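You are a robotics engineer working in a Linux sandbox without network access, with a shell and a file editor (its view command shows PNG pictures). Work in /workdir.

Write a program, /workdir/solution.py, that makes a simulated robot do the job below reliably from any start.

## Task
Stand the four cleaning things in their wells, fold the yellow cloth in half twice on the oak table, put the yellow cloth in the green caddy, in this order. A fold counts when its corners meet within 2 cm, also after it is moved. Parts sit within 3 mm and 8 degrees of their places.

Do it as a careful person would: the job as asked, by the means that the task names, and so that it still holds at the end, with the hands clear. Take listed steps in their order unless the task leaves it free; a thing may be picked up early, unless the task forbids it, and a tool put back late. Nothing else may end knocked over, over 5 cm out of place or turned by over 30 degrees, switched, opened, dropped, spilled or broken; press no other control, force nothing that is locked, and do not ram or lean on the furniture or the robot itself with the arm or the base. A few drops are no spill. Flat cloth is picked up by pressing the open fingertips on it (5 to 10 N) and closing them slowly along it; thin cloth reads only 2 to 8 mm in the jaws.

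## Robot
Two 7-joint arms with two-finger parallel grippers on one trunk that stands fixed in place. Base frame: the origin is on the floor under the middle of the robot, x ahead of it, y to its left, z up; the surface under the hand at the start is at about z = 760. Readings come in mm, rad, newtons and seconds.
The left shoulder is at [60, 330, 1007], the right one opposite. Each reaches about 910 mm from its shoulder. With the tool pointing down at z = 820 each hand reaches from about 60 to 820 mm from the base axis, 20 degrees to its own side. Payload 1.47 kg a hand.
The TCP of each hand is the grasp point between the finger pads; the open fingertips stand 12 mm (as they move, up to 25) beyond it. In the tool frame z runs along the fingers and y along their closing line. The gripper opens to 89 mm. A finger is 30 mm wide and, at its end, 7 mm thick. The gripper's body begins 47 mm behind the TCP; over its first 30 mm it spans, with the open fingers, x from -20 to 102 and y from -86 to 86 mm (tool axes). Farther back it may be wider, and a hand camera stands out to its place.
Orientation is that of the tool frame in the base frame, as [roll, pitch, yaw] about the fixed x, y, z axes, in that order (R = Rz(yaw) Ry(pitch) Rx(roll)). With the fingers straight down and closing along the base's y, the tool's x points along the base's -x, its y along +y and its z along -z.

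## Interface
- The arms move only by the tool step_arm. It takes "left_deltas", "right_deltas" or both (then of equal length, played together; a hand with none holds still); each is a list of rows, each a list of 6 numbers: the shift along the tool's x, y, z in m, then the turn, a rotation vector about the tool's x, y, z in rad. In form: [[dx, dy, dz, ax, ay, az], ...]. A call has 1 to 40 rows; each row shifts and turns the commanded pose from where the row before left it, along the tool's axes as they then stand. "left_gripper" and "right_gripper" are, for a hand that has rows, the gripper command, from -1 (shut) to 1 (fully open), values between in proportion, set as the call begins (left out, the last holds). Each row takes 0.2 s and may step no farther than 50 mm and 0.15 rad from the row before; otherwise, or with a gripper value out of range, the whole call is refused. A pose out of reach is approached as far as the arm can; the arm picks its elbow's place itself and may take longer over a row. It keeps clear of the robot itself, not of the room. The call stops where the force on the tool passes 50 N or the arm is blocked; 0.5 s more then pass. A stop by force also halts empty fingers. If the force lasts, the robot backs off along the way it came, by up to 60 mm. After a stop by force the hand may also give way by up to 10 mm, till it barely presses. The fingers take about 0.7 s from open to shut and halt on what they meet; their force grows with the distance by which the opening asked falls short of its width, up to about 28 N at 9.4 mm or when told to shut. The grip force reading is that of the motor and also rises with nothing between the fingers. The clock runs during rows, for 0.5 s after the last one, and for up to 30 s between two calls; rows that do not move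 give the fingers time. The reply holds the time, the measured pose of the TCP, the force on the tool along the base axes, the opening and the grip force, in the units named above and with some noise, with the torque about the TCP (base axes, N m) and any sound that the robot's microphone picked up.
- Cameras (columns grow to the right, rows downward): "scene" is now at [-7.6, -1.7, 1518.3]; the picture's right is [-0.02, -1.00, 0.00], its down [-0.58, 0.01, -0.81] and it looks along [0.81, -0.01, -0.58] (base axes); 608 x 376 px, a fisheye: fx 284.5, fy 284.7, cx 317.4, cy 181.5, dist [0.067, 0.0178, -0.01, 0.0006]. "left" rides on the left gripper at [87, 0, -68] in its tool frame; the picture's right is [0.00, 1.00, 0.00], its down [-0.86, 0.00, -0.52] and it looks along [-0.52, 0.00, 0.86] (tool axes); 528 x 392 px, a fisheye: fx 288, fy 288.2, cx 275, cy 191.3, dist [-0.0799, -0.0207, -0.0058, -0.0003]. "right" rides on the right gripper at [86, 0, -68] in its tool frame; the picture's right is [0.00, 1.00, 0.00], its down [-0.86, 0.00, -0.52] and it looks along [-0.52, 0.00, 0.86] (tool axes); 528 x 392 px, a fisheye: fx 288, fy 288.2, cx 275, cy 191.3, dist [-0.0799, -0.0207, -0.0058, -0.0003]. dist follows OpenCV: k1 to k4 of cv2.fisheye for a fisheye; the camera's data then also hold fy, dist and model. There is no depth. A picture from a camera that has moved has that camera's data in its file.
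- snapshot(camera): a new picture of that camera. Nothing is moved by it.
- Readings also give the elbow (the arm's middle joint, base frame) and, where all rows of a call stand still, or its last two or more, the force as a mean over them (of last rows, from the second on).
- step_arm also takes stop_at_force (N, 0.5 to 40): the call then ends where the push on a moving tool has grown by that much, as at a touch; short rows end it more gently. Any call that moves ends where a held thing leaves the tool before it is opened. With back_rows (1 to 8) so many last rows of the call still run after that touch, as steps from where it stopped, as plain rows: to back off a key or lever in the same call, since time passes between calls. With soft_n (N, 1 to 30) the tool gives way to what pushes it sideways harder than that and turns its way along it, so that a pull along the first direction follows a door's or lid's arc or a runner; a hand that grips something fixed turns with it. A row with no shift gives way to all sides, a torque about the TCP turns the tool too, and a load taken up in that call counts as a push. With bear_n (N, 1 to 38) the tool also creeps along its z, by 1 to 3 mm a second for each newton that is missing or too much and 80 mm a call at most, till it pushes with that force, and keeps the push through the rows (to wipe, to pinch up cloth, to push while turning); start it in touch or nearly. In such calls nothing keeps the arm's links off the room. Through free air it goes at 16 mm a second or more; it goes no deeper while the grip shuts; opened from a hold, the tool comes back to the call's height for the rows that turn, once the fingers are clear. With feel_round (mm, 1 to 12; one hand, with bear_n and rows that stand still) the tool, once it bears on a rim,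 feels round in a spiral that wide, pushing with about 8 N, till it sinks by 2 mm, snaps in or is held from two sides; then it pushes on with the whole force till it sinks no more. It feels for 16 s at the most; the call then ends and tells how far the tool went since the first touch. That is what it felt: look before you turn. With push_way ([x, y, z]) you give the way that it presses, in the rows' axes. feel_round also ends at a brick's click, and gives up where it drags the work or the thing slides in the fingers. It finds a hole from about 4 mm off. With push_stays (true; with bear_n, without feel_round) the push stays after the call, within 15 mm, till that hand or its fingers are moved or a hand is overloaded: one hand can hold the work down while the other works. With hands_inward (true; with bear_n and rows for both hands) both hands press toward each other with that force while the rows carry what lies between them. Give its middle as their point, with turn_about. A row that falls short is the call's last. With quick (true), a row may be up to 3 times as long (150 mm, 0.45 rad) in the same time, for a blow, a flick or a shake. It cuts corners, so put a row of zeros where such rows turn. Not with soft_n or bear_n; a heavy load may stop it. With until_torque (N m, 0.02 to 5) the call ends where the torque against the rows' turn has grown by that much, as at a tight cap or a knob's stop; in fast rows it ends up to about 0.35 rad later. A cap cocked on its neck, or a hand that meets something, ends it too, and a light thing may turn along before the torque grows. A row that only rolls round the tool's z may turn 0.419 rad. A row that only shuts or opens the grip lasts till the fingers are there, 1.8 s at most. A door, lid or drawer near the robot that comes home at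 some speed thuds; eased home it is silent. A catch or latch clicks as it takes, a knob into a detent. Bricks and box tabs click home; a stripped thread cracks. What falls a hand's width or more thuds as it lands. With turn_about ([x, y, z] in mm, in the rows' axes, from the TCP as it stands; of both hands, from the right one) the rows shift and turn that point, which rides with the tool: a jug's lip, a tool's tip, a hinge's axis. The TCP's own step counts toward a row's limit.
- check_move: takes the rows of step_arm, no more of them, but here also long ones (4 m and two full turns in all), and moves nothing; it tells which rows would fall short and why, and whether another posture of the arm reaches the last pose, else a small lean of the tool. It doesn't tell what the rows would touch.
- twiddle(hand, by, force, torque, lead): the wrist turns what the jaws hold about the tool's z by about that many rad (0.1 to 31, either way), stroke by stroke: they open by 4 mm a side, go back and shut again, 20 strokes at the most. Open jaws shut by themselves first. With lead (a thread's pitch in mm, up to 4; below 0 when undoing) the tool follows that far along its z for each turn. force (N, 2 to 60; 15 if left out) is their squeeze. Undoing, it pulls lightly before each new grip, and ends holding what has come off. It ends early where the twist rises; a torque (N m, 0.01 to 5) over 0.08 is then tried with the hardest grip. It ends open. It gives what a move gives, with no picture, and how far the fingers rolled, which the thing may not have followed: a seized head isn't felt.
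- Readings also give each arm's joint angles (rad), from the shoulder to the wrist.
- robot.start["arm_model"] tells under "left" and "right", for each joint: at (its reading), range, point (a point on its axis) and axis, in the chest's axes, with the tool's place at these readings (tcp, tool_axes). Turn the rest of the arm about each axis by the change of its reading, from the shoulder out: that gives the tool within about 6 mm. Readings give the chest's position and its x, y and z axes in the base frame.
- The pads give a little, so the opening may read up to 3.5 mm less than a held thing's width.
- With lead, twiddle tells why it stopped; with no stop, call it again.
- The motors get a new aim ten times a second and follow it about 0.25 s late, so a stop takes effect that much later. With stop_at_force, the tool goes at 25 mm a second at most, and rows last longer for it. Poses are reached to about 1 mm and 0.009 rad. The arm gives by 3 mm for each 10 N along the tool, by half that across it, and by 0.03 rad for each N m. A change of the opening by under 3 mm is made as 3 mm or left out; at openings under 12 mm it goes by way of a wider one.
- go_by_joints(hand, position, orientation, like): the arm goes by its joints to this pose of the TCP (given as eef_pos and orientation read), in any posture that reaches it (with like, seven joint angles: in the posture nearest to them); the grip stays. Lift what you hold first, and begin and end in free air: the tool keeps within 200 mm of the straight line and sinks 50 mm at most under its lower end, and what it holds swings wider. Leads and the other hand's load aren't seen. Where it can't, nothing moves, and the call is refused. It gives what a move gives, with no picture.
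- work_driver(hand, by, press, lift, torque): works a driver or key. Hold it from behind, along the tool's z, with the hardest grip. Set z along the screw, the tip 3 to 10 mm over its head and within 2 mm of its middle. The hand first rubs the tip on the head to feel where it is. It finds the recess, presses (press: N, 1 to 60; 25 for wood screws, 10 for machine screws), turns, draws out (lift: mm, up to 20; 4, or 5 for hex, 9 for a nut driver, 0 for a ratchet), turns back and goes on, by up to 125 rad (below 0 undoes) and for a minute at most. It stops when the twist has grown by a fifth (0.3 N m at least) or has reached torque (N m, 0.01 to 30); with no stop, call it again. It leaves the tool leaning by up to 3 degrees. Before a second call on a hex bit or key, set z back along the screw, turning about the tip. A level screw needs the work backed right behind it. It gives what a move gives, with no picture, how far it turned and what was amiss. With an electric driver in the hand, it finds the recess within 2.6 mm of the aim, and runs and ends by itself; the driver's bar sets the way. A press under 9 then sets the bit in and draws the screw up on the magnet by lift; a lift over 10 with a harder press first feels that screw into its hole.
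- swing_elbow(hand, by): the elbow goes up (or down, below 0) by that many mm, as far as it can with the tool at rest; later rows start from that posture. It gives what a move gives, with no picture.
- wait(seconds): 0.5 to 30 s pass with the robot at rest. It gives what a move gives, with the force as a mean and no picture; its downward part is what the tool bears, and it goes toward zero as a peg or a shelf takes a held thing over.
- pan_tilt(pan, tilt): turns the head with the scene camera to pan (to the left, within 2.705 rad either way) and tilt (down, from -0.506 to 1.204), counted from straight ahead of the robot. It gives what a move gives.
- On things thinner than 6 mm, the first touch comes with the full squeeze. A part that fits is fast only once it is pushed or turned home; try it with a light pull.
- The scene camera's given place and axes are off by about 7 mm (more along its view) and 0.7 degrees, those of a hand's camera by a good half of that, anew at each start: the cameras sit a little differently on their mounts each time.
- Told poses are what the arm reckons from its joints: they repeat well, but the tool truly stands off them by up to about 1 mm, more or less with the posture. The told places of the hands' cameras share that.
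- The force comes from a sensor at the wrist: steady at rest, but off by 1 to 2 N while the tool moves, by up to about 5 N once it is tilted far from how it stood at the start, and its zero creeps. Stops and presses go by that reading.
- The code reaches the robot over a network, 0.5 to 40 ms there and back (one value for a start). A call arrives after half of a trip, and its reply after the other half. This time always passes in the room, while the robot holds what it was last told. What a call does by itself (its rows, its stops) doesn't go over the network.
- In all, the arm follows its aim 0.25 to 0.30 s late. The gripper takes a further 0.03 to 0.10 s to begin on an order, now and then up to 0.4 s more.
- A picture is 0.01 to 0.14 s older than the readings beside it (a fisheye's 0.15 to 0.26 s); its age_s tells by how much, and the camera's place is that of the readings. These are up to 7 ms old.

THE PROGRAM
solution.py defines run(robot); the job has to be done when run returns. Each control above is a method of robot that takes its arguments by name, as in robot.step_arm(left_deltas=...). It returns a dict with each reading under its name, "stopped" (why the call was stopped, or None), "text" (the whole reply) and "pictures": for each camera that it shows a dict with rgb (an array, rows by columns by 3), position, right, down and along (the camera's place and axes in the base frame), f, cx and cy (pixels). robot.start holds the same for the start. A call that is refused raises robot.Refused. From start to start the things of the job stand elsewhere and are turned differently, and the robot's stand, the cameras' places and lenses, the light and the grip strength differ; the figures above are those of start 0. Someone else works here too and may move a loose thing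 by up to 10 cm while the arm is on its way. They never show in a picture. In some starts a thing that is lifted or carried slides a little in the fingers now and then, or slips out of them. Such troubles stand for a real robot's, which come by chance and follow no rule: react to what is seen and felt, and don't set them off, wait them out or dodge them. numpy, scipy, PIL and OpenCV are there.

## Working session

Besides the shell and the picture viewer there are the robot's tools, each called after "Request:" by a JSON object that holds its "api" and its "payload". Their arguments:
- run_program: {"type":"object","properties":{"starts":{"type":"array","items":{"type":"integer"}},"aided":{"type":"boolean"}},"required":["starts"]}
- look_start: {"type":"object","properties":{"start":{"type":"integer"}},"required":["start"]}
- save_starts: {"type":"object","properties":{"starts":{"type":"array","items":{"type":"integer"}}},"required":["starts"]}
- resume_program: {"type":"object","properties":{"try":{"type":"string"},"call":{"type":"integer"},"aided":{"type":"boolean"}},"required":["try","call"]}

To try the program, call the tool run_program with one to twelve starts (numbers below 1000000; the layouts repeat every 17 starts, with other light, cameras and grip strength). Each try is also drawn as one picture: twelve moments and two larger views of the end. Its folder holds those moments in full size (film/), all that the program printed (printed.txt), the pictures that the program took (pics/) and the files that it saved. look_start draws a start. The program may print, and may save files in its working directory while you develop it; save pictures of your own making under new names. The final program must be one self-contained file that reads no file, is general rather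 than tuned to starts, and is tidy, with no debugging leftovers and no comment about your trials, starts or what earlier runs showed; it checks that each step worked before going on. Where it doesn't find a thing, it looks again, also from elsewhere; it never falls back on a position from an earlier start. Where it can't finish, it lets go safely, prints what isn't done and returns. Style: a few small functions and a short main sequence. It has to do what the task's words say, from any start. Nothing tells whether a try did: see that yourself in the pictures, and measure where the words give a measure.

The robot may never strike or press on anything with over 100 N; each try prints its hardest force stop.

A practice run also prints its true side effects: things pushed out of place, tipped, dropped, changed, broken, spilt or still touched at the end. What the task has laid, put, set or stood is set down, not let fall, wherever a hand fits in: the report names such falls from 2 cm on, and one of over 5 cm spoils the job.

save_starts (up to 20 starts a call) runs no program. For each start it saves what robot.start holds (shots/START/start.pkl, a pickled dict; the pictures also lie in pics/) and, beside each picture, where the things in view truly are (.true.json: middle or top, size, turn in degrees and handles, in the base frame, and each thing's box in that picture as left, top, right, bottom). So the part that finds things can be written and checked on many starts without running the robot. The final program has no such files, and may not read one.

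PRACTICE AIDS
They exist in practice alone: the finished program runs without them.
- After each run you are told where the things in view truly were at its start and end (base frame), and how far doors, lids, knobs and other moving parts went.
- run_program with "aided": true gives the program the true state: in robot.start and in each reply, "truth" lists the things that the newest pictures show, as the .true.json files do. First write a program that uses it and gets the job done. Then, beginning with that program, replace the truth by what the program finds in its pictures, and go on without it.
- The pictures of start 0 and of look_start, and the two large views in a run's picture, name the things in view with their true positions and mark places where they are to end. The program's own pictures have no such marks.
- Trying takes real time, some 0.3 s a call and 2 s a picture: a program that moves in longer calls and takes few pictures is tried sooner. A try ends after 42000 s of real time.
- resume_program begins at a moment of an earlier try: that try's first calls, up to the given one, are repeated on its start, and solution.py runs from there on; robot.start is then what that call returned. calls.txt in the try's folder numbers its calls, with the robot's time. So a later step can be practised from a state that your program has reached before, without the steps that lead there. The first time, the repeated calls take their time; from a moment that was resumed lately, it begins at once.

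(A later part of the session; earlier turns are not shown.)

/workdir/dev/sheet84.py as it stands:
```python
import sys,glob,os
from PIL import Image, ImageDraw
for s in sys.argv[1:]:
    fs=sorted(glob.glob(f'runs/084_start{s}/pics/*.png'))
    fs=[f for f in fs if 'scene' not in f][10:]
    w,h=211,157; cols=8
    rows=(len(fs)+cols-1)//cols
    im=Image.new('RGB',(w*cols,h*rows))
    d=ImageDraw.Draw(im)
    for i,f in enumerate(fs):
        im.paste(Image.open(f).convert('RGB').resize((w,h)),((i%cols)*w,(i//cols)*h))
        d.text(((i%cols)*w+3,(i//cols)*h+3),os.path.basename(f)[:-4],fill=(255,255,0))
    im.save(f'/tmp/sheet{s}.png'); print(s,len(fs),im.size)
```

Request:
{"api": "run_program", "payload": {"starts": [187,188,189,190,191,192,193,194,195,196,197,198]}}

```text
start 187: the program ran to its end; ended at 413 s after 265 calls; force stops 0; side effects: none; picture: runs/085_start187/film.png
truly, at the start (base frame, mm): green caddy middle [556.0, 246.0, 773.0], turned -87.0 degrees; screen spray middle [718.0, 230.0, 818.0], turned 180.0 degrees; alcohol bottle middle [601.0, 478.0, 805.0], turned -126.0 degrees; swab tube middle [761.0, 455.0, 804.0], turned 131.0 degrees; lens brush middle [615.0, 419.0, 805.0], turned -114.0 degrees; yellow cloth middle [586.0, -190.0, 775.0], its own corners [[614.0, -122.0, 767.0], [551.0, -170.0, 761.0], [543.0, -313.0, 761.0], [700.0, -167.0, 762.0]], 27% lying open; green caddy top [557.0, 217.0, 764.0], turned -87.0 degrees
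truly, at the end (base frame, mm): green caddy middle [556.0, 246.0, 773.0], turned -87.0 degrees; screen spray middle [619.0, 342.0, 822.0], turned -170.0 degrees; alcohol bottle middle [563.0, 340.0, 809.0], turned -145.0 degrees; swab tube middle [514.0, 337.0, 808.0], turned 123.0 degrees; lens brush middle [473.0, 337.0, 809.0], turned -36.0 degrees; yellow cloth middle [561.0, 215.0, 772.0], its own corners [[504.0, 140.0, 765.0], [501.0, 149.0, 771.0], [496.0, 137.0, 770.0], [503.0, 139.0, 767.0]], 24% lying open; green caddy top [557.0, 217.0, 764.0], turned -87.0 degrees; cover screw middle [615.0, -638.0, 799.0], turned -94.0 degrees; cover screw middle [655.0, -641.0, 799.0], turned -94.0 degrees; brick cover middle [630.0, -715.0, 797.0], turned -94.0 degrees; cross screwdriver middle [505.0, -730.0, 775.0], turned -88.0 degrees; grey power brick middle [630.0, -715.0, 777.0], turned -94.0 degrees; cover screw middle [605.0, -790.0, 799.0], turned -94.0 degrees; cover screw middle [644.0, -792.0, 799.0], turned -94.0 degrees; parts dish middle [765.0, -490.0, 770.0], turned -90.0 degrees; mains connector middle [765.0, 173.0, 767.0], turned 0.0 degrees
truly, parts that move: fan tester switch turns from -9 (shut) to 9 (open) degrees: -9 at the start, -9 to -9 on the way, -9 at the end; load switch turns from -9 (shut) to 9 (open) degrees: -9 at the start, -9 to -9 on the way, -9 at the end; current dial turns from 0 (shut) to 240 (open) degrees: -0 at the start, -0 to -0 on the way, -0 at the end
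Done.

start 188: the program ran to its end; ended at 422 s after 266 calls; force stops 0; side effects: none; picture: runs/085_start188/film.png
truly, at the start (base frame, mm): green caddy middle [561.0, 137.0, 773.0], turned 74.0 degrees; screen spray middle [745.0, 388.0, 818.0], turned -130.0 degrees; alcohol bottle middle [471.0, 366.0, 805.0], turned 39.0 degrees; swab tube middle [521.0, 478.0, 804.0], turned 45.0 degrees; lens brush middle [592.0, 329.0, 805.0], turned -108.0 degrees; yellow cloth middle [640.0, -189.0, 777.0], its own corners [[630.0, -119.0, 775.0], [603.0, -195.0, 761.0], [634.0, -328.0, 761.0], [720.0, -107.0, 761.0]], 31% lying open; green caddy top [569.0, 165.0, 764.0], turned 74.0 degrees
truly, at the end (base frame, mm): green caddy middle [561.0, 137.0, 773.0], turned 74.0 degrees; screen spray middle [472.0, 64.0, 822.0], turned -173.0 degrees; alcohol bottle middle [524.0, 49.0, 809.0], turned 12.0 degrees; swab tube middle [571.0, 36.0, 808.0], turned 12.0 degrees; lens brush middle [611.0, 25.0, 809.0], turned -127.0 degrees; yellow cloth middle [578.0, 166.0, 775.0], its own corners [[503.0, 116.0, 765.0], [503.0, 119.0, 773.0], [494.0, 112.0, 770.0], [500.0, 119.0, 766.0]], 23% lying open; oak table top [970.0, -320.0, 760.0], turned -90.0 degrees; green caddy top [569.0, 164.0, 764.0], turned 74.0 degrees; cover screw middle [615.0, -638.0, 799.0], turned -94.0 degrees; cover screw middle [655.0, -641.0, 799.0], turned -94.0 degrees; brick cover middle [630.0, -715.0, 797.0], turned -94.0 degrees; cross screwdriver middle [505.0, -730.0, 775.0], turned -88.0 degrees; grey power brick middle [630.0, -715.0, 777.0], turned -94.0 degrees; cover screw middle [605.0, -790.0, 799.0], turned -94.0 degrees; mains connector middle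 [765.0, 173.0, 767.0], turned 0.0 degrees; cover screw middle [644.0, -792.0, 799.0], turned -94.0 degrees
truly, parts that move: fan tester switch turns from -9 (shut) to 9 (open) degrees: -9 at the start, -9 to -9 on the way, -9 at the end; load switch turns from -9 (shut) to 9 (open) degrees: -9 at the start, -9 to -9 on the way, -9 at the end; current dial turns from 0 (shut) to 240 (open) degrees: -0 at the start, -0 to -0 on the way, -0 at the end; quiet fan rotor turns from 0 (shut) to 360 (open) degrees: 0 at the start, 0 to 0 on the way, 0 at the end
Done.

start 189: the program ran to its end; ended at 312 s after 198 calls; force stops 0; side effects: none; picture: runs/085_start189/film.png
truly, at the start (base frame, mm): green caddy middle [591.0, 18.0, 773.0], turned -105.0 degrees; screen spray middle [544.0, 333.0, 818.0], turned 149.0 degrees; alcohol bottle middle [539.0, 224.0, 805.0], turned -149.0 degrees; swab tube middle [726.0, 286.0, 804.0], turned 84.0 degrees; lens brush middle [788.0, 270.0, 805.0], turned -53.0 degrees; yellow cloth middle [547.0, -363.0, 775.0], its own corners [[544.0, -278.0, 767.0], [511.0, -359.0, 761.0], [529.0, -490.0, 761.0], [638.0, -295.0, 761.0]], 29% lying open; green caddy top [584.0, -10.0, 764.0], turned -105.0 degrees
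truly, at the end (base frame, mm): green caddy middle [591.0, 18.0, 773.0], turned -105.0 degrees; screen spray middle [544.0, 333.0, 818.0], turned 149.0 degrees; alcohol bottle middle [437.0, 138.0, 775.0], turned 176.0 degrees; swab tube middle [580.0, 118.0, 808.0], turned 74.0 degrees; lens brush middle [540.0, 130.0, 809.0], turned -103.0 degrees; yellow cloth middle [547.0, -363.0, 775.0], its own corners [[544.0, -278.0, 767.0], [511.0, -359.0, 761.0], [529.0, -490.0, 761.0], [638.0, -295.0, 761.0]], 29% lying open; green caddy top [584.0, -10.0, 764.0], turned -105.0 degrees; cover screw middle [615.0, -788.0, 799.0], turned -94.0 degrees; cover screw middle [655.0, -791.0, 799.0], turned -94.0 degrees; parts dish middle [765.0, -640.0, 770.0], turned -90.0 degrees; brick cover middle [630.0, -865.0, 797.0], turned -94.0 degrees; cross screwdriver middle [505.0, -880.0, 775.0], turned -88.0 degrees; grey power brick middle [630.0, -865.0, 777.0], turned -94.0 degrees; mains connector middle [765.0, 24.0, 767.0], turned 0.0 degrees; base cover middle [891.0, -418.0, 800.0], turned -94.0 degrees; cover screw middle [605.0, -939.0, 799.0], turned -94.0 degrees
truly, parts that move: fan tester switch turns from -9 (shut) to 9 (open) degrees: -9 at the start, -9 to -9 on the way, -9 at the end; load switch turns from -9 (shut) to 9 (open) degrees: -9 at the start, -9 to -9 on the way, -9 at the end; current dial turns from 0 (shut) to 240 (open) degrees: -0 at the start, -0 to -0 on the way, -0 at the end; power block switch turns from -9 (shut) to 9 (open) degrees: -9 at the start, -9 to -9 on the way, -9 at the end
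Not done: standing the cleaning things in their wells, spreading the cloth, the first fold, the second fold, putting the cloth in the caddy (the alcohol bottle cannot be picked up).

start 190: the program ran to its end; ended at 409 s after 254 calls; force stops 0; side effects: none; picture: runs/085_start190/film.png
truly, at the start (base frame, mm): green caddy middle [554.0, 147.0, 773.0], turned -94.0 degrees; screen spray middle [693.0, 365.0, 818.0], turned -27.0 degrees; alcohol bottle middle [568.0, 332.0, 805.0], turned 143.0 degrees; swab tube middle [456.0, 327.0, 804.0], turned -67.0 degrees; lens brush middle [595.0, 384.0, 805.0], turned -98.0 degrees; yellow cloth middle [502.0, -245.0, 777.0], its own corners [[535.0, -168.0, 771.0], [476.0, -237.0, 761.0], [454.0, -360.0, 761.0], [599.0, -231.0, 761.0]], 24% lying open; green caddy top [552.0, 118.0, 764.0], turned -94.0 degrees; fan tester switch middle [705.0, 8.0, 788.0], turned to -9.0 degrees (shut -9.0, open 9.0); fan tester middle [740.0, 0.0, 776.0], turned -90.0 degrees; fan tester battery middle [782.0, 0.0, 771.0], turned -90.0 degrees
truly, at the end (base frame, mm): green caddy middle [555.0, 147.0, 773.0], turned -94.0 degrees; screen spray middle [628.0, 235.0, 822.0], turned -40.0 degrees; alcohol bottle middle [573.0, 239.0, 809.0], turned -151.0 degrees; swab tube middle [525.0, 244.0, 808.0], turned -43.0 degrees; lens brush middle [484.0, 246.0, 809.0], turned 114.0 degrees; yellow cloth middle [561.0, 118.0, 772.0], its own corners [[494.0, 55.0, 765.0], [495.0, 55.0, 772.0], [492.0, 48.0, 770.0], [492.0, 53.0, 768.0]], 24% lying open; oak table top [920.0, -370.0, 760.0], turned -90.0 degrees; green caddy top [553.0, 118.0, 764.0], turned -94.0 degrees; cover screw middle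 [565.0, -688.0, 799.0], turned -94.0 degrees; cover screw middle [605.0, -691.0, 799.0], turned -94.0 degrees; brick cover middle [580.0, -765.0, 797.0], turned -94.0 degrees; parts dish middle [715.0, -540.0, 770.0], turned -90.0 degrees; mains connector middle [715.0, 124.0, 767.0], turned 0.0 degrees; grey power brick middle [580.0, -765.0, 777.0], turned -94.0 degrees; cross screwdriver middle [455.0, -780.0, 775.0], turned -88.0 degrees; fan tester switch middle [705.0, 8.0, 788.0], turned to -9.0 degrees (shut -9.0, open 9.0)
truly, parts that move: fan tester switch turns from -9 (shut) to 9 (open) degrees: -9 at the start, -9 to -9 on the way, -9 at the end; load switch turns from -9 (shut) to 9 (open) degrees: -9 at the start, -9 to -9 on the way, -9 at the end; current dial turns from 0 (shut) to 240 (open) degrees: -0 at the start, -0 to -0 on the way, -0 at the end; quiet fan rotor turns from 0 (shut) to 360 (open) degrees: 0 at the start, 0 to 0 on the way, 0 at the end
Done.

start 191: the program ran to its end; ended at 412 s after 257 calls; force stops 0; side effects: none; picture: runs/085_start191/film.png
truly, at the start (base frame, mm): green caddy middle [454.0, 161.0, 773.0], turned -90.0 degrees; screen spray middle [701.0, 235.0, 818.0], turned 43.0 degrees; alcohol bottle middle [397.0, 371.0, 805.0], turned -63.0 degrees; swab tube middle [456.0, 377.0, 804.0], turned -136.0 degrees; lens brush middle [696.0, 388.0, 805.0], turned -99.0 degrees; yellow cloth middle [473.0, -270.0, 777.0], its own corners [[504.0, -208.0, 761.0], [432.0, -256.0, 761.0], [405.0, -385.0, 761.0], [579.0, -250.0, 761.0]], 27% lying open; green caddy top [454.0, 132.0, 764.0], turned -90.0 degrees; fan tester switch middle [655.0, 8.0, 788.0], turned to -9.0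 degrees (shut -9.0, open 9.0); fan tester middle [690.0, 0.0, 776.0], turned -90.0 degrees; fan tester battery middle [732.0, 0.0, 771.0], turned -90.0 degrees; mains connector middle [665.0, 123.0, 767.0], turned 0.0 degrees; current dial middle [777.0, 73.0, 825.0], turned to -0.0 degrees (shut 0.0, open 240.0); load switch middle [779.0, 131.0, 818.0], turned to -9.0 degrees (shut -9.0, open 9.0); cross screwdriver middle [853.0, -211.0, 773.0], turned -29.0 degrees; load tester middle [814.0, 100.0, 789.0], turned -90.0 degrees; base cover middle [791.0, -319.0, 800.0], turned -94.0 degrees
truly, at the end (base frame, mm): green caddy middle [455.0, 161.0, 773.0], turned -91.0 degrees; screen spray middle [522.0, 253.0, 822.0], turned 52.0 degrees; alcohol bottle middle [467.0, 255.0, 809.0], turned -98.0 degrees; swab tube middle [419.0, 256.0, 808.0], turned -147.0 degrees; lens brush middle [378.0, 255.0, 809.0], turned -142.0 degrees; yellow cloth middle [459.0, 137.0, 773.0], its own corners [[398.0, 75.0, 765.0], [396.0, 71.0, 772.0], [389.0, 62.0, 772.0], [397.0, 72.0, 767.0]], 24% lying open; green caddy top [454.0, 132.0, 764.0], turned -91.0 degrees; cover screw middle [515.0, -688.0, 799.0], turned -94.0 degrees; cover screw middle [555.0, -691.0, 799.0], turned -94.0 degrees; parts dish middle [665.0, -540.0, 770.0], turned -90.0 degrees; brick cover middle [530.0, -765.0, 797.0], turned -94.0 degrees; grey power brick middle [530.0, -765.0, 777.0], turned -94.0 degrees; cross screwdriver middle [405.0, -780.0, 775.0], turned -88.0 degrees; mains connector middle [665.0, 123.0, 767.0], turned 0.0 degrees; case screw middle [759.0, -393.0, 802.0], turned -62.0 degrees; cover screw middle [505.0, -840.0, 799.0], turned -94.0 degrees
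truly, parts that move: fan tester switch turns from -9 (shut) to 9 (open) degrees: -9 at the start, -9 to -9 on the way, -9 at the end; current dial turns from 0 (shut) to 240 (open) degrees: -0 at the start, -0 to -0 on the way, -0 at the end; load switch turns from -9 (shut) to 9 (open) degrees: -9 at the start, -9 to -9 on the way, -9 at the end; power block switch turns from -9 (shut) to 9 (open) degrees: -9 at the start, -9 to -9 on the way, -9 at the end; blower rotor turns from 0 (shut) to 360 (open) degrees: 0 at the start, 0 to 0 on the way, 0 at the end
Done.

start 192: the program ran to its end; ended at 428 s after 264 calls; force stops 0; side effects: none; picture: runs/085_start192/film.png
truly, at the start (base frame, mm): green caddy middle [532.0, 247.0, 773.0], turned -172.0 degrees; screen spray middle [577.0, 442.0, 818.0], turned 170.0 degrees; alcohol bottle middle [724.0, 472.0, 805.0], turned -3.0 degrees; swab tube middle [482.0, 467.0, 804.0], turned 84.0 degrees; lens brush middle [716.0, 394.0, 805.0], turned -84.0 degrees; yellow cloth middle [547.0, -99.0, 777.0], its own corners [[581.0, -36.0, 768.0], [516.0, -81.0, 761.0], [515.0, -222.0, 761.0], [649.0, -79.0, 762.0]], 25% lying open; green caddy top [503.0, 243.0, 764.0], turned -172.0 degrees; fan tester switch middle [705.0, 58.0, 788.0], turned to -9.0 degrees (shut -9.0, open 9.0); fan tester middle [741.0, 50.0, 776.0], turned -90.0 degrees; fan tester battery middle [782.0, 50.0, 771.0], turned -90.0 degrees; mains connector middle [715.0, 173.0, 767.0], turned 0.0 degrees; current dial middle [827.0, 123.0, 825.0], turned to -0.0 degrees (shut 0.0, open 240.0)
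truly, at the end (base frame, mm): green caddy middle [533.0, 247.0, 773.0], turned -172.0 degrees; screen spray middle [635.0, 195.0, 822.0], turned 76.0 degrees; alcohol bottle middle [627.0, 249.0, 809.0], turned -92.0 degrees; swab tube middle [621.0, 296.0, 808.0], turned -117.0 degrees; lens brush middle [615.0, 338.0, 809.0], turned -37.0 degrees; yellow cloth middle [503.0, 238.0, 772.0], its own corners [[426.0, 289.0, 765.0], [431.0, 284.0, 772.0], [422.0, 293.0, 771.0], [423.0, 294.0, 769.0]], 24% lying open; green caddy top [504.0, 243.0, 764.0], turned -172.0 degrees; cover screw middle [565.0, -638.0, 799.0], turned -94.0 degrees; cover screw middle [605.0, -641.0, 799.0], turned -94.0 degrees; brick cover middle [580.0, -715.0, 797.0], turned -94.0 degrees; grey power brick middle [580.0, -715.0, 777.0], turned -94.0 degrees; cross screwdriver middle [455.0, -730.0, 775.0], turned -88.0 degrees; parts dish middle [715.0, -490.0, 770.0], turned -90.0 degrees; cover screw middle [555.0, -790.0, 799.0], turned -94.0 degrees; cover screw middle [594.0, -792.0, 799.0], turned -94.0 degrees; mains connector middle [715.0, 173.0, 767.0], turned 0.0 degrees
truly, parts that move: fan tester switch turns from -9 (shut) to 9 (open) degrees: -9 at the start, -9 to -9 on the way, -9 at the end; current dial turns from 0 (shut) to 240 (open) degrees: -0 at the start, -0 to -0 on the way, -0 at the end; load switch turns from -9 (shut) to 9 (open) degrees: -9 at the start, -9 to -9 on the way, -9 at the end; power block switch turns from -9 (shut) to 9 (open) degrees: -9 at the start, -9 to -9 on the way, -9 at the end; quiet fan rotor turns from 0 (shut) to 360 (open) degrees: 0 at the start, 0 to 0 on the way, 0 at the end; blower rotor turns from 0 (shut) to 360 (open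) degrees: 0 at the start, 0 to 0 on the way, 0 at the end
Done.

start 193: the program ran to its end; ended at 628 s after 378 calls; force stops 0; side effects: none; picture: runs/085_start193/film.png
truly, at the start (base frame, mm): green caddy middle [534.0, 80.0, 773.0], turned -98.0 degrees; screen spray middle [402.0, 386.0, 818.0], turned -33.0 degrees; alcohol bottle middle [500.0, 369.0, 805.0], turned 42.0 degrees; swab tube middle [550.0, 303.0, 804.0], turned 35.0 degrees; lens brush middle [695.0, 321.0, 805.0], turned -124.0 degrees; yellow cloth middle [468.0, -270.0, 774.0], its own corners [[473.0, -204.0, 768.0], [436.0, -271.0, 761.0], [483.0, -402.0, 761.0], [534.0, -187.0, 761.0]], 27% lying open; green caddy top [529.0, 51.0, 764.0], turned -98.0 degrees; fan tester switch middle [705.0, -42.0, 788.0], turned to -9.0 degrees (shut -9.0, open 9.0); fan tester middle [740.0, -50.0, 776.0], turned -90.0 degrees; mains connector middle [715.0, 73.0, 767.0], turned 0.0 degrees; fan tester battery middle [782.0, -50.0, 771.0], turned -90.0 degrees; current dial middle [827.0, 23.0, 825.0], turned to -0.0 degrees (shut 0.0, open 240.0); load switch middle [829.0, 81.0, 818.0], turned to -9.0 degrees (shut -9.0, open 9.0)
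truly, at the end (base frame, mm): green caddy middle [534.0, 79.0, 773.0], turned -99.0 degrees; screen spray middle [614.0, 162.0, 822.0], turned -52.0 degrees; alcohol bottle middle [559.0, 170.0, 809.0], turned 56.0 degrees; swab tube middle [511.0, 177.0, 808.0], turned 46.0 degrees; lens brush middle [471.0, 184.0, 809.0], turned -143.0 degrees; yellow cloth middle [531.0, 49.0, 773.0], its own corners [[464.0, -11.0, 765.0], [462.0, -11.0, 774.0], [456.0, -14.0, 772.0], [471.0, -5.0, 766.0]], 23% lying open; oak table top [920.0, -420.0, 760.0], turned -90.0 degrees; green caddy top [530.0, 50.0, 764.0], turned -99.0 degrees; cover screw middle [565.0, -738.0, 799.0], turned -94.0 degrees; cover screw middle [605.0, -741.0, 799.0], turned -94.0 degrees; parts dish middle [715.0, -590.0, 770.0], turned -90.0 degrees; mains connector middle [715.0, 73.0, 767.0], turned 0.0 degrees; brick cover middle [580.0, -815.0, 797.0], turned -94.0 degrees; fan tester switch middle [705.0, -42.0, 788.0], turned to -9.0 degrees (shut -9.0, open 9.0); grey power brick middle [580.0, -815.0, 777.0], turned -94.0 degrees; case screw middle [809.0, -443.0, 802.0], turned -62.0 degrees
truly, parts that move: fan tester switch turns from -9 (shut) to 9 (open) degrees: -9 at the start, -9 to -9 on the way, -9 at the end; current dial turns from 0 (shut) to 240 (open) degrees: -0 at the start, -0 to -0 on the way, -0 at the end; load switch turns from -9 (shut) to 9 (open) degrees: -9 at the start, -9 to -9 on the way, -9 at the end; blower rotor turns from 0 (shut) to 360 (open) degrees: 0 at the start, 0 to 0 on the way, 0 at the end
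Done.

start 194: the program ran to its end; ended at 468 s after 293 calls; force stops 0; side effects: none; picture: runs/085_start194/film.png
truly, at the start (base frame, mm): green caddy middle [597.0, 51.0, 773.0], turned -94.0 degrees; screen spray middle [697.0, 237.0, 818.0], turned 176.0 degrees; alcohol bottle middle [568.0, 318.0, 805.0], turned 33.0 degrees; swab tube middle [778.0, 268.0, 804.0], turned -141.0 degrees; lens brush middle [610.0, 215.0, 805.0], turned -107.0 degrees; yellow cloth middle [598.0, -306.0, 774.0], its own corners [[617.0, -236.0, 761.0], [557.0, -301.0, 761.0], [596.0, -440.0, 761.0], [692.0, -270.0, 761.0]], 25% lying open; green caddy top [595.0, 22.0, 764.0], turned -94.0 degrees; mains connector middle [765.0, 73.0, 767.0], turned 0.0 degrees
truly, at the end (base frame, mm): green caddy middle [599.0, 50.0, 773.0], turned -94.0 degrees; screen spray middle [672.0, 139.0, 822.0], turned 175.0 degrees; alcohol bottle middle [617.0, 142.0, 809.0], turned 32.0 degrees; swab tube middle [569.0, 147.0, 808.0], turned -149.0 degrees; lens brush middle [528.0, 150.0, 809.0], turned -6.0 degrees; yellow cloth middle [600.0, 21.0, 772.0], its own corners [[529.0, -42.0, 765.0], [537.0, -39.0, 773.0], [529.0, -45.0, 774.0], [530.0, -44.0, 768.0]], 24% lying open; oak table top [970.0, -420.0, 760.0], turned -90.0 degrees; green caddy top [597.0, 21.0, 764.0], turned -94.0 degrees; cover screw middle [615.0, -738.0, 799.0], turned -94.0 degrees; cover screw middle [655.0, -741.0, 799.0], turned -94.0 degrees; mains connector middle [765.0, 73.0, 767.0], turned 0.0 degrees; fan tester switch middle [755.0, -42.0, 788.0], turned to -9.0 degrees (shut -9.0, open 9.0); parts dish middle [765.0, -590.0, 770.0], turned -90.0 degrees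; brick cover middle [630.0, -815.0, 797.0], turned -94.0 degrees; fan tester middle [790.0, -50.0, 776.0], turned -90.0 degrees; load switch middle [879.0, 81.0, 818.0], turned to -9.0 degrees (shut -9.0, open 9.0)
truly, parts that move: fan tester switch turns from -9 (shut) to 9 (open) degrees: -9 at the start, -9 to -9 on the way, -9 at the end; current dial turns from 0 (shut) to 240 (open) degrees: -0 at the start, -0 to -0 on the way, -0 at the end; load switch turns from -9 (shut) to 9 (open) degrees: -9 at the start, -9 to -9 on the way, -9 at the end; power block switch turns from -9 (shut) to 9 (open) degrees: -9 at the start, -9 to -9 on the way, -9 at the end; blower rotor turns from 0 (shut) to 360 (open) degrees: 0 at the start, 0 to 0 on the way, 0 at the end
Done.

start 195: the program ran to its end; ended at 449 s after 288 calls; force stops 0; side effects: none; picture: runs/085_start195/film.png
truly, at the start (base frame, mm): green caddy middle [640.0, 100.0, 773.0], turned -86.0 degrees; screen spray middle [625.0, 379.0, 818.0], turned 126.0 degrees; alcohol bottle middle [735.0, 457.0, 805.0], turned -103.0 degrees; swab tube middle [537.0, 500.0, 804.0], turned 22.0 degrees; lens brush middle [742.0, 324.0, 805.0], turned -67.0 degrees; yellow cloth middle [684.0, -161.0, 776.0], its own corners [[696.0, -92.0, 765.0], [648.0, -161.0, 761.0], [686.0, -289.0, 767.0], [781.0, -112.0, 761.0]], 25% lying open; green caddy top [642.0, 71.0, 764.0], turned -86.0 degrees
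truly, at the end (base frame, mm): green caddy middle [641.0, 99.0, 773.0], turned -87.0 degrees; screen spray middle [702.0, 198.0, 822.0], turned 126.0 degrees; alcohol bottle middle [647.0, 194.0, 809.0], turned -109.0 degrees; swab tube middle [599.0, 191.0, 808.0], turned 5.0 degrees; lens brush middle [558.0, 189.0, 809.0], turned -82.0 degrees; yellow cloth middle [646.0, 69.0, 773.0], its own corners [[591.0, -8.0, 765.0], [602.0, -4.0, 771.0], [591.0, -11.0, 769.0], [591.0, -9.0, 767.0]], 24% lying open; oak table top [1020.0, -320.0, 760.0], turned -90.0 degrees; green caddy top [643.0, 70.0, 764.0], turned -87.0 degrees; cover screw middle [665.0, -638.0, 799.0], turned -94.0 degrees; cover screw middle [705.0, -641.0, 799.0], turned -94.0 degrees; cross screwdriver middle [555.0, -730.0, 775.0], turned -88.0 degrees; brick cover middle [680.0, -715.0, 797.0], turned -94.0 degrees; fan tester switch middle [805.0, 58.0, 788.0], turned to -9.0 degrees (shut -9.0, open 9.0); mains connector middle [815.0, 173.0, 767.0], turned 0.0 degrees; grey power brick middle [680.0, -715.0, 777.0], turned -94.0 degrees; fan tester middle [841.0, 50.0, 776.0], turned -90.0 degrees
truly, parts that move: fan tester switch turns from -9 (shut) to 9 (open) degrees: -9 at the start, -9 to -9 on the way, -9 at the end; load switch turns from -9 (shut) to 9 (open) degrees: -9 at the start, -9 to -9 on the way, -9 at the end; current dial turns from 0 (shut) to 240 (open) degrees: -0 at the start, -0 to -0 on the way, -0 at the end; quiet fan rotor turns from 0 (shut) to 360 (open) degrees: 0 at the start, 0 to 0 on the way, 0 at the end
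Done.

start 196: the program ran to its end; ended at 705 s after 433 calls; force stops 0; side effects: none; picture: runs/085_start196/film.png
truly, at the start (base frame, mm): green caddy middle [589.0, 88.0, 773.0], turned -104.0 degrees; screen spray middle [508.0, 404.0, 818.0], turned 110.0 degrees; alcohol bottle middle [564.0, 286.0, 805.0], turned -66.0 degrees; swab tube middle [493.0, 274.0, 804.0], turned 23.0 degrees; lens brush middle [748.0, 409.0, 805.0], turned -86.0 degrees; yellow cloth middle [632.0, -227.0, 776.0], its own corners [[601.0, -157.0, 761.0], [595.0, -242.0, 761.0], [652.0, -354.0, 775.0], [689.0, -143.0, 761.0]], 26% lying open; green caddy top [582.0, 60.0, 764.0], turned -104.0 degrees
truly, at the end (base frame, mm): green caddy middle [592.0, 85.0, 773.0], turned -104.0 degrees; screen spray middle [680.0, 160.0, 822.0], turned 87.0 degrees; alcohol bottle middle [627.0, 174.0, 809.0], turned 174.0 degrees; swab tube middle [580.0, 185.0, 808.0], turned 32.0 degrees; lens brush middle [540.0, 196.0, 809.0], turned -159.0 degrees; yellow cloth middle [587.0, 58.0, 772.0], its own corners [[509.0, 2.0, 765.0], [518.0, 7.0, 772.0], [509.0, 3.0, 773.0], [510.0, 2.0, 768.0]], 24% lying open; oak table top [970.0, -370.0, 760.0], turned -90.0 degrees; green caddy top [585.0, 57.0, 764.0], turned -104.0 degrees; cover screw middle [615.0, -688.0, 799.0], turned -94.0 degrees; cover screw middle [655.0, -691.0, 799.0], turned -94.0 degrees; brick cover middle [630.0, -765.0, 797.0], turned -94.0 degrees; mains connector middle [765.0, 123.0, 767.0], turned 0.0 degrees; fan tester switch middle [755.0, 8.0, 788.0], turned to -9.0 degrees (shut -9.0, open 9.0); cross screwdriver middle [505.0, -780.0, 775.0], turned -88.0 degrees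; grey power brick middle [630.0, -765.0, 777.0], turned -94.0 degrees; parts dish middle [765.0, -540.0, 770.0], turned -90.0 degrees
truly, parts that move: fan tester switch turns from -9 (shut) to 9 (open) degrees: -9 at the start, -9 to -9 on the way, -9 at the end; load switch turns from -9 (shut) to 9 (open) degrees: -9 at the start, -9 to -9 on the way, -9 at the end; current dial turns from 0 (shut) to 240 (open) degrees: -0 at the start, -0 to -0 on the way, -0 at the end; quiet fan rotor turns from 0 (shut) to 360 (open) degrees: 0 at the start, 0 to 0 on the way, 0 at the end
Done.

start 197: the program ran to its end; ended at 399 s after 246 calls; force stops 0; side effects: none; picture: runs/085_start197/film.png
truly, at the start (base frame, mm): green caddy middle [552.0, 147.0, 773.0], turned -91.0 degrees; screen spray middle [729.0, 434.0, 818.0], turned 142.0 degrees; alcohol bottle middle [712.0, 151.0, 805.0], turned 37.0 degrees; swab tube middle [567.0, 341.0, 804.0], turned -79.0 degrees; lens brush middle [691.0, 222.0, 805.0], turned -98.0 degrees; yellow cloth middle [577.0, -186.0, 776.0], its own corners [[580.0, -130.0, 769.0], [535.0, -189.0, 761.0], [580.0, -310.0, 761.0], [661.0, -107.0, 761.0]], 27% lying open; green caddy top [551.0, 118.0, 764.0], turned -91.0 degrees; fan tester switch middle [755.0, 8.0, 788.0], turned to -9.0 degrees (shut -9.0, open 9.0); fan tester middle [790.0, 0.0, 776.0], turned -90.0 degrees
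truly, at the end (base frame, mm): green caddy middle [552.0, 147.0, 773.0], turned -91.0 degrees; screen spray middle [621.0, 241.0, 822.0], turned 133.0 degrees; alcohol bottle middle [565.0, 242.0, 809.0], turned 51.0 degrees; swab tube middle [518.0, 242.0, 808.0], turned -82.0 degrees; lens brush middle [476.0, 242.0, 809.0], turned -74.0 degrees; yellow cloth middle [556.0, 122.0, 772.0], its own corners [[494.0, 49.0, 765.0], [502.0, 54.0, 771.0], [490.0, 47.0, 770.0], [488.0, 53.0, 767.0]], 24% lying open; oak table top [970.0, -370.0, 760.0], turned -90.0 degrees; green caddy top [552.0, 118.0, 764.0], turned -91.0 degrees; cover screw middle [615.0, -688.0, 799.0], turned -94.0 degrees; cover screw middle [655.0, -691.0, 799.0], turned -94.0 degrees; brick cover middle [630.0, -765.0, 797.0], turned -94.0 degrees; cross screwdriver middle [505.0, -780.0, 775.0], turned -88.0 degrees; grey power brick middle [630.0, -765.0, 777.0], turned -94.0 degrees; parts dish middle [765.0, -540.0, 770.0], turned -90.0 degrees; mains connector middle [765.0, 123.0, 767.0], turned 0.0 degrees; cover screw middle [605.0, -840.0, 799.0], turned -94.0 degrees
truly, parts that move: fan tester switch turns from -9 (shut) to 9 (open) degrees: -9 at the start, -9 to -9 on the way, -9 at the end; load switch turns from -9 (shut) to 9 (open) degrees: -9 at the start, -9 to -9 on the way, -9 at the end; current dial turns from 0 (shut) to 240 (open) degrees: -0 at the start, -0 to -0 on the way, -0 at the end
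Done.

start 198: the program ran to its end; ended at 395 s after 239 calls; force stops 0; side effects: none; picture: runs/085_start198/film.png
truly, at the start (base frame, mm): green caddy middle [575.0, 162.0, 773.0], turned 114.0 degrees; screen spray middle [506.0, 408.0, 818.0], turned -118.0 degrees; alcohol bottle middle [600.0, 359.0, 805.0], turned -151.0 degrees; swab tube middle [781.0, 446.0, 804.0], turned 82.0 degrees; lens brush middle [683.0, 392.0, 805.0], turned -90.0 degrees; yellow cloth middle [594.0, -161.0, 776.0], its own corners [[600.0, -96.0, 771.0], [562.0, -157.0, 761.0], [595.0, -280.0, 761.0], [678.0, -93.0, 761.0]], 25% lying open; green caddy top [563.0, 188.0, 764.0], turned 114.0 degrees
truly, at the end (base frame, mm): green caddy middle [575.0, 162.0, 773.0], turned 114.0 degrees; screen spray middle [554.0, 49.0, 822.0], turned -157.0 degrees; alcohol bottle middle [604.0, 71.0, 809.0], turned -119.0 degrees; swab tube middle [648.0, 92.0, 808.0], turned 94.0 degrees; lens brush middle [685.0, 109.0, 809.0], turned -75.0 degrees; yellow cloth middle [573.0, 190.0, 772.0], its own corners [[546.0, 100.0, 765.0], [542.0, 109.0, 775.0], [539.0, 95.0, 768.0], [547.0, 99.0, 767.0]], 24% lying open; oak table top [970.0, -370.0, 760.0], turned -90.0 degrees; green caddy top [563.0, 188.0, 764.0], turned 114.0 degrees; cover screw middle [615.0, -688.0, 799.0], turned -94.0 degrees; cover screw middle [655.0, -691.0, 799.0], turned -94.0 degrees; brick cover middle [630.0, -765.0, 797.0], turned -94.0 degrees; cross screwdriver middle [505.0, -780.0, 775.0], turned -88.0 degrees; grey power brick middle [630.0, -765.0, 777.0], turned -94.0 degrees; parts dish middle [765.0, -540.0, 770.0], turned -90.0 degrees; mains connector middle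 [765.0, 123.0, 767.0], turned 0.0 degrees; cover screw middle [605.0, -840.0, 799.0], turned -94.0 degrees
truly, parts that move: fan tester switch turns from -9 (shut) to 9 (open) degrees: -9 at the start, -9 to -9 on the way, -9 at the end; current dial turns from 0 (shut) to 240 (open) degrees: -0 at the start, -0 to -0 on the way, -0 at the end; load switch turns from -9 (shut) to 9 (open) degrees: -9 at the start, -9 to -9 on the way, -9 at the end; power block switch turns from -9 (shut) to 9 (open) degrees: -9 at the start, -9 to -9 on the way, -9 at the end; blower rotor turns from 0 (shut) to 360 (open) degrees: 0 at the start, 0 to 0 on the way, 0 at the end
Done.
```

```bash
cd /workdir
python3 - <<'E'
import numpy as np, itertools
C={187:[[504,140,765],[501,149,771],[496,137,770],[503,139,767]],
188:[[503,116,765],[503,119,773],[494,112,770],[500,119,766]],
190:[[494,55,765],[495,55,772],[492,48,770],[492,53,768]],
191:[[398,75,765],[396,71,772],[389,62,772],[397,72,767]],
192:[[426,289,765],[431,284,772],[422,293,771],[423,294,769]],
193:[[464,-11,765],[462,-11,774],[456,-14,772],[471,-5,766]],
194:[[529,-42,765],[537,-39,773],[529,-45,774],[530,-44,768]],
195:[[591,-8,765],[602,-4,771],[591,-11,769],[591,-9,767]],
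196:[[509,2,765],[518,7,772],[509,3,773],[510,2,768]],
197:[[494,49,765],[502,54,771],[490,47,770],[488,53,767]],
198:[[546,100,765],[542,109,775],[539,95,768],[547,99,767]]}
for k,c in C.items():
    c=np.array(c,float); print(k, round(max(np.linalg.norm(a-b) for a,b in itertools.combinations(c,2)),1))
E
sed -i 's#runs/084_start{s}#runs/{s}#; s#/tmp/sheet{s}#/tmp/sheet{s[-3:]}#' dev/sheet84.py; python3 dev/sheet84.py 085_start189 085_start193 085_start196
```

```text
187 13.0
188 11.8
190 8.8
191 17.3
192 13.2
193 18.5
194 11.7
195 13.2
196 12.4
197 14.6
198 15.9
085_start189 47 (1688, 942)
085_start193 69 (1688, 1413)
085_start196 79 (1688, 1570)
```

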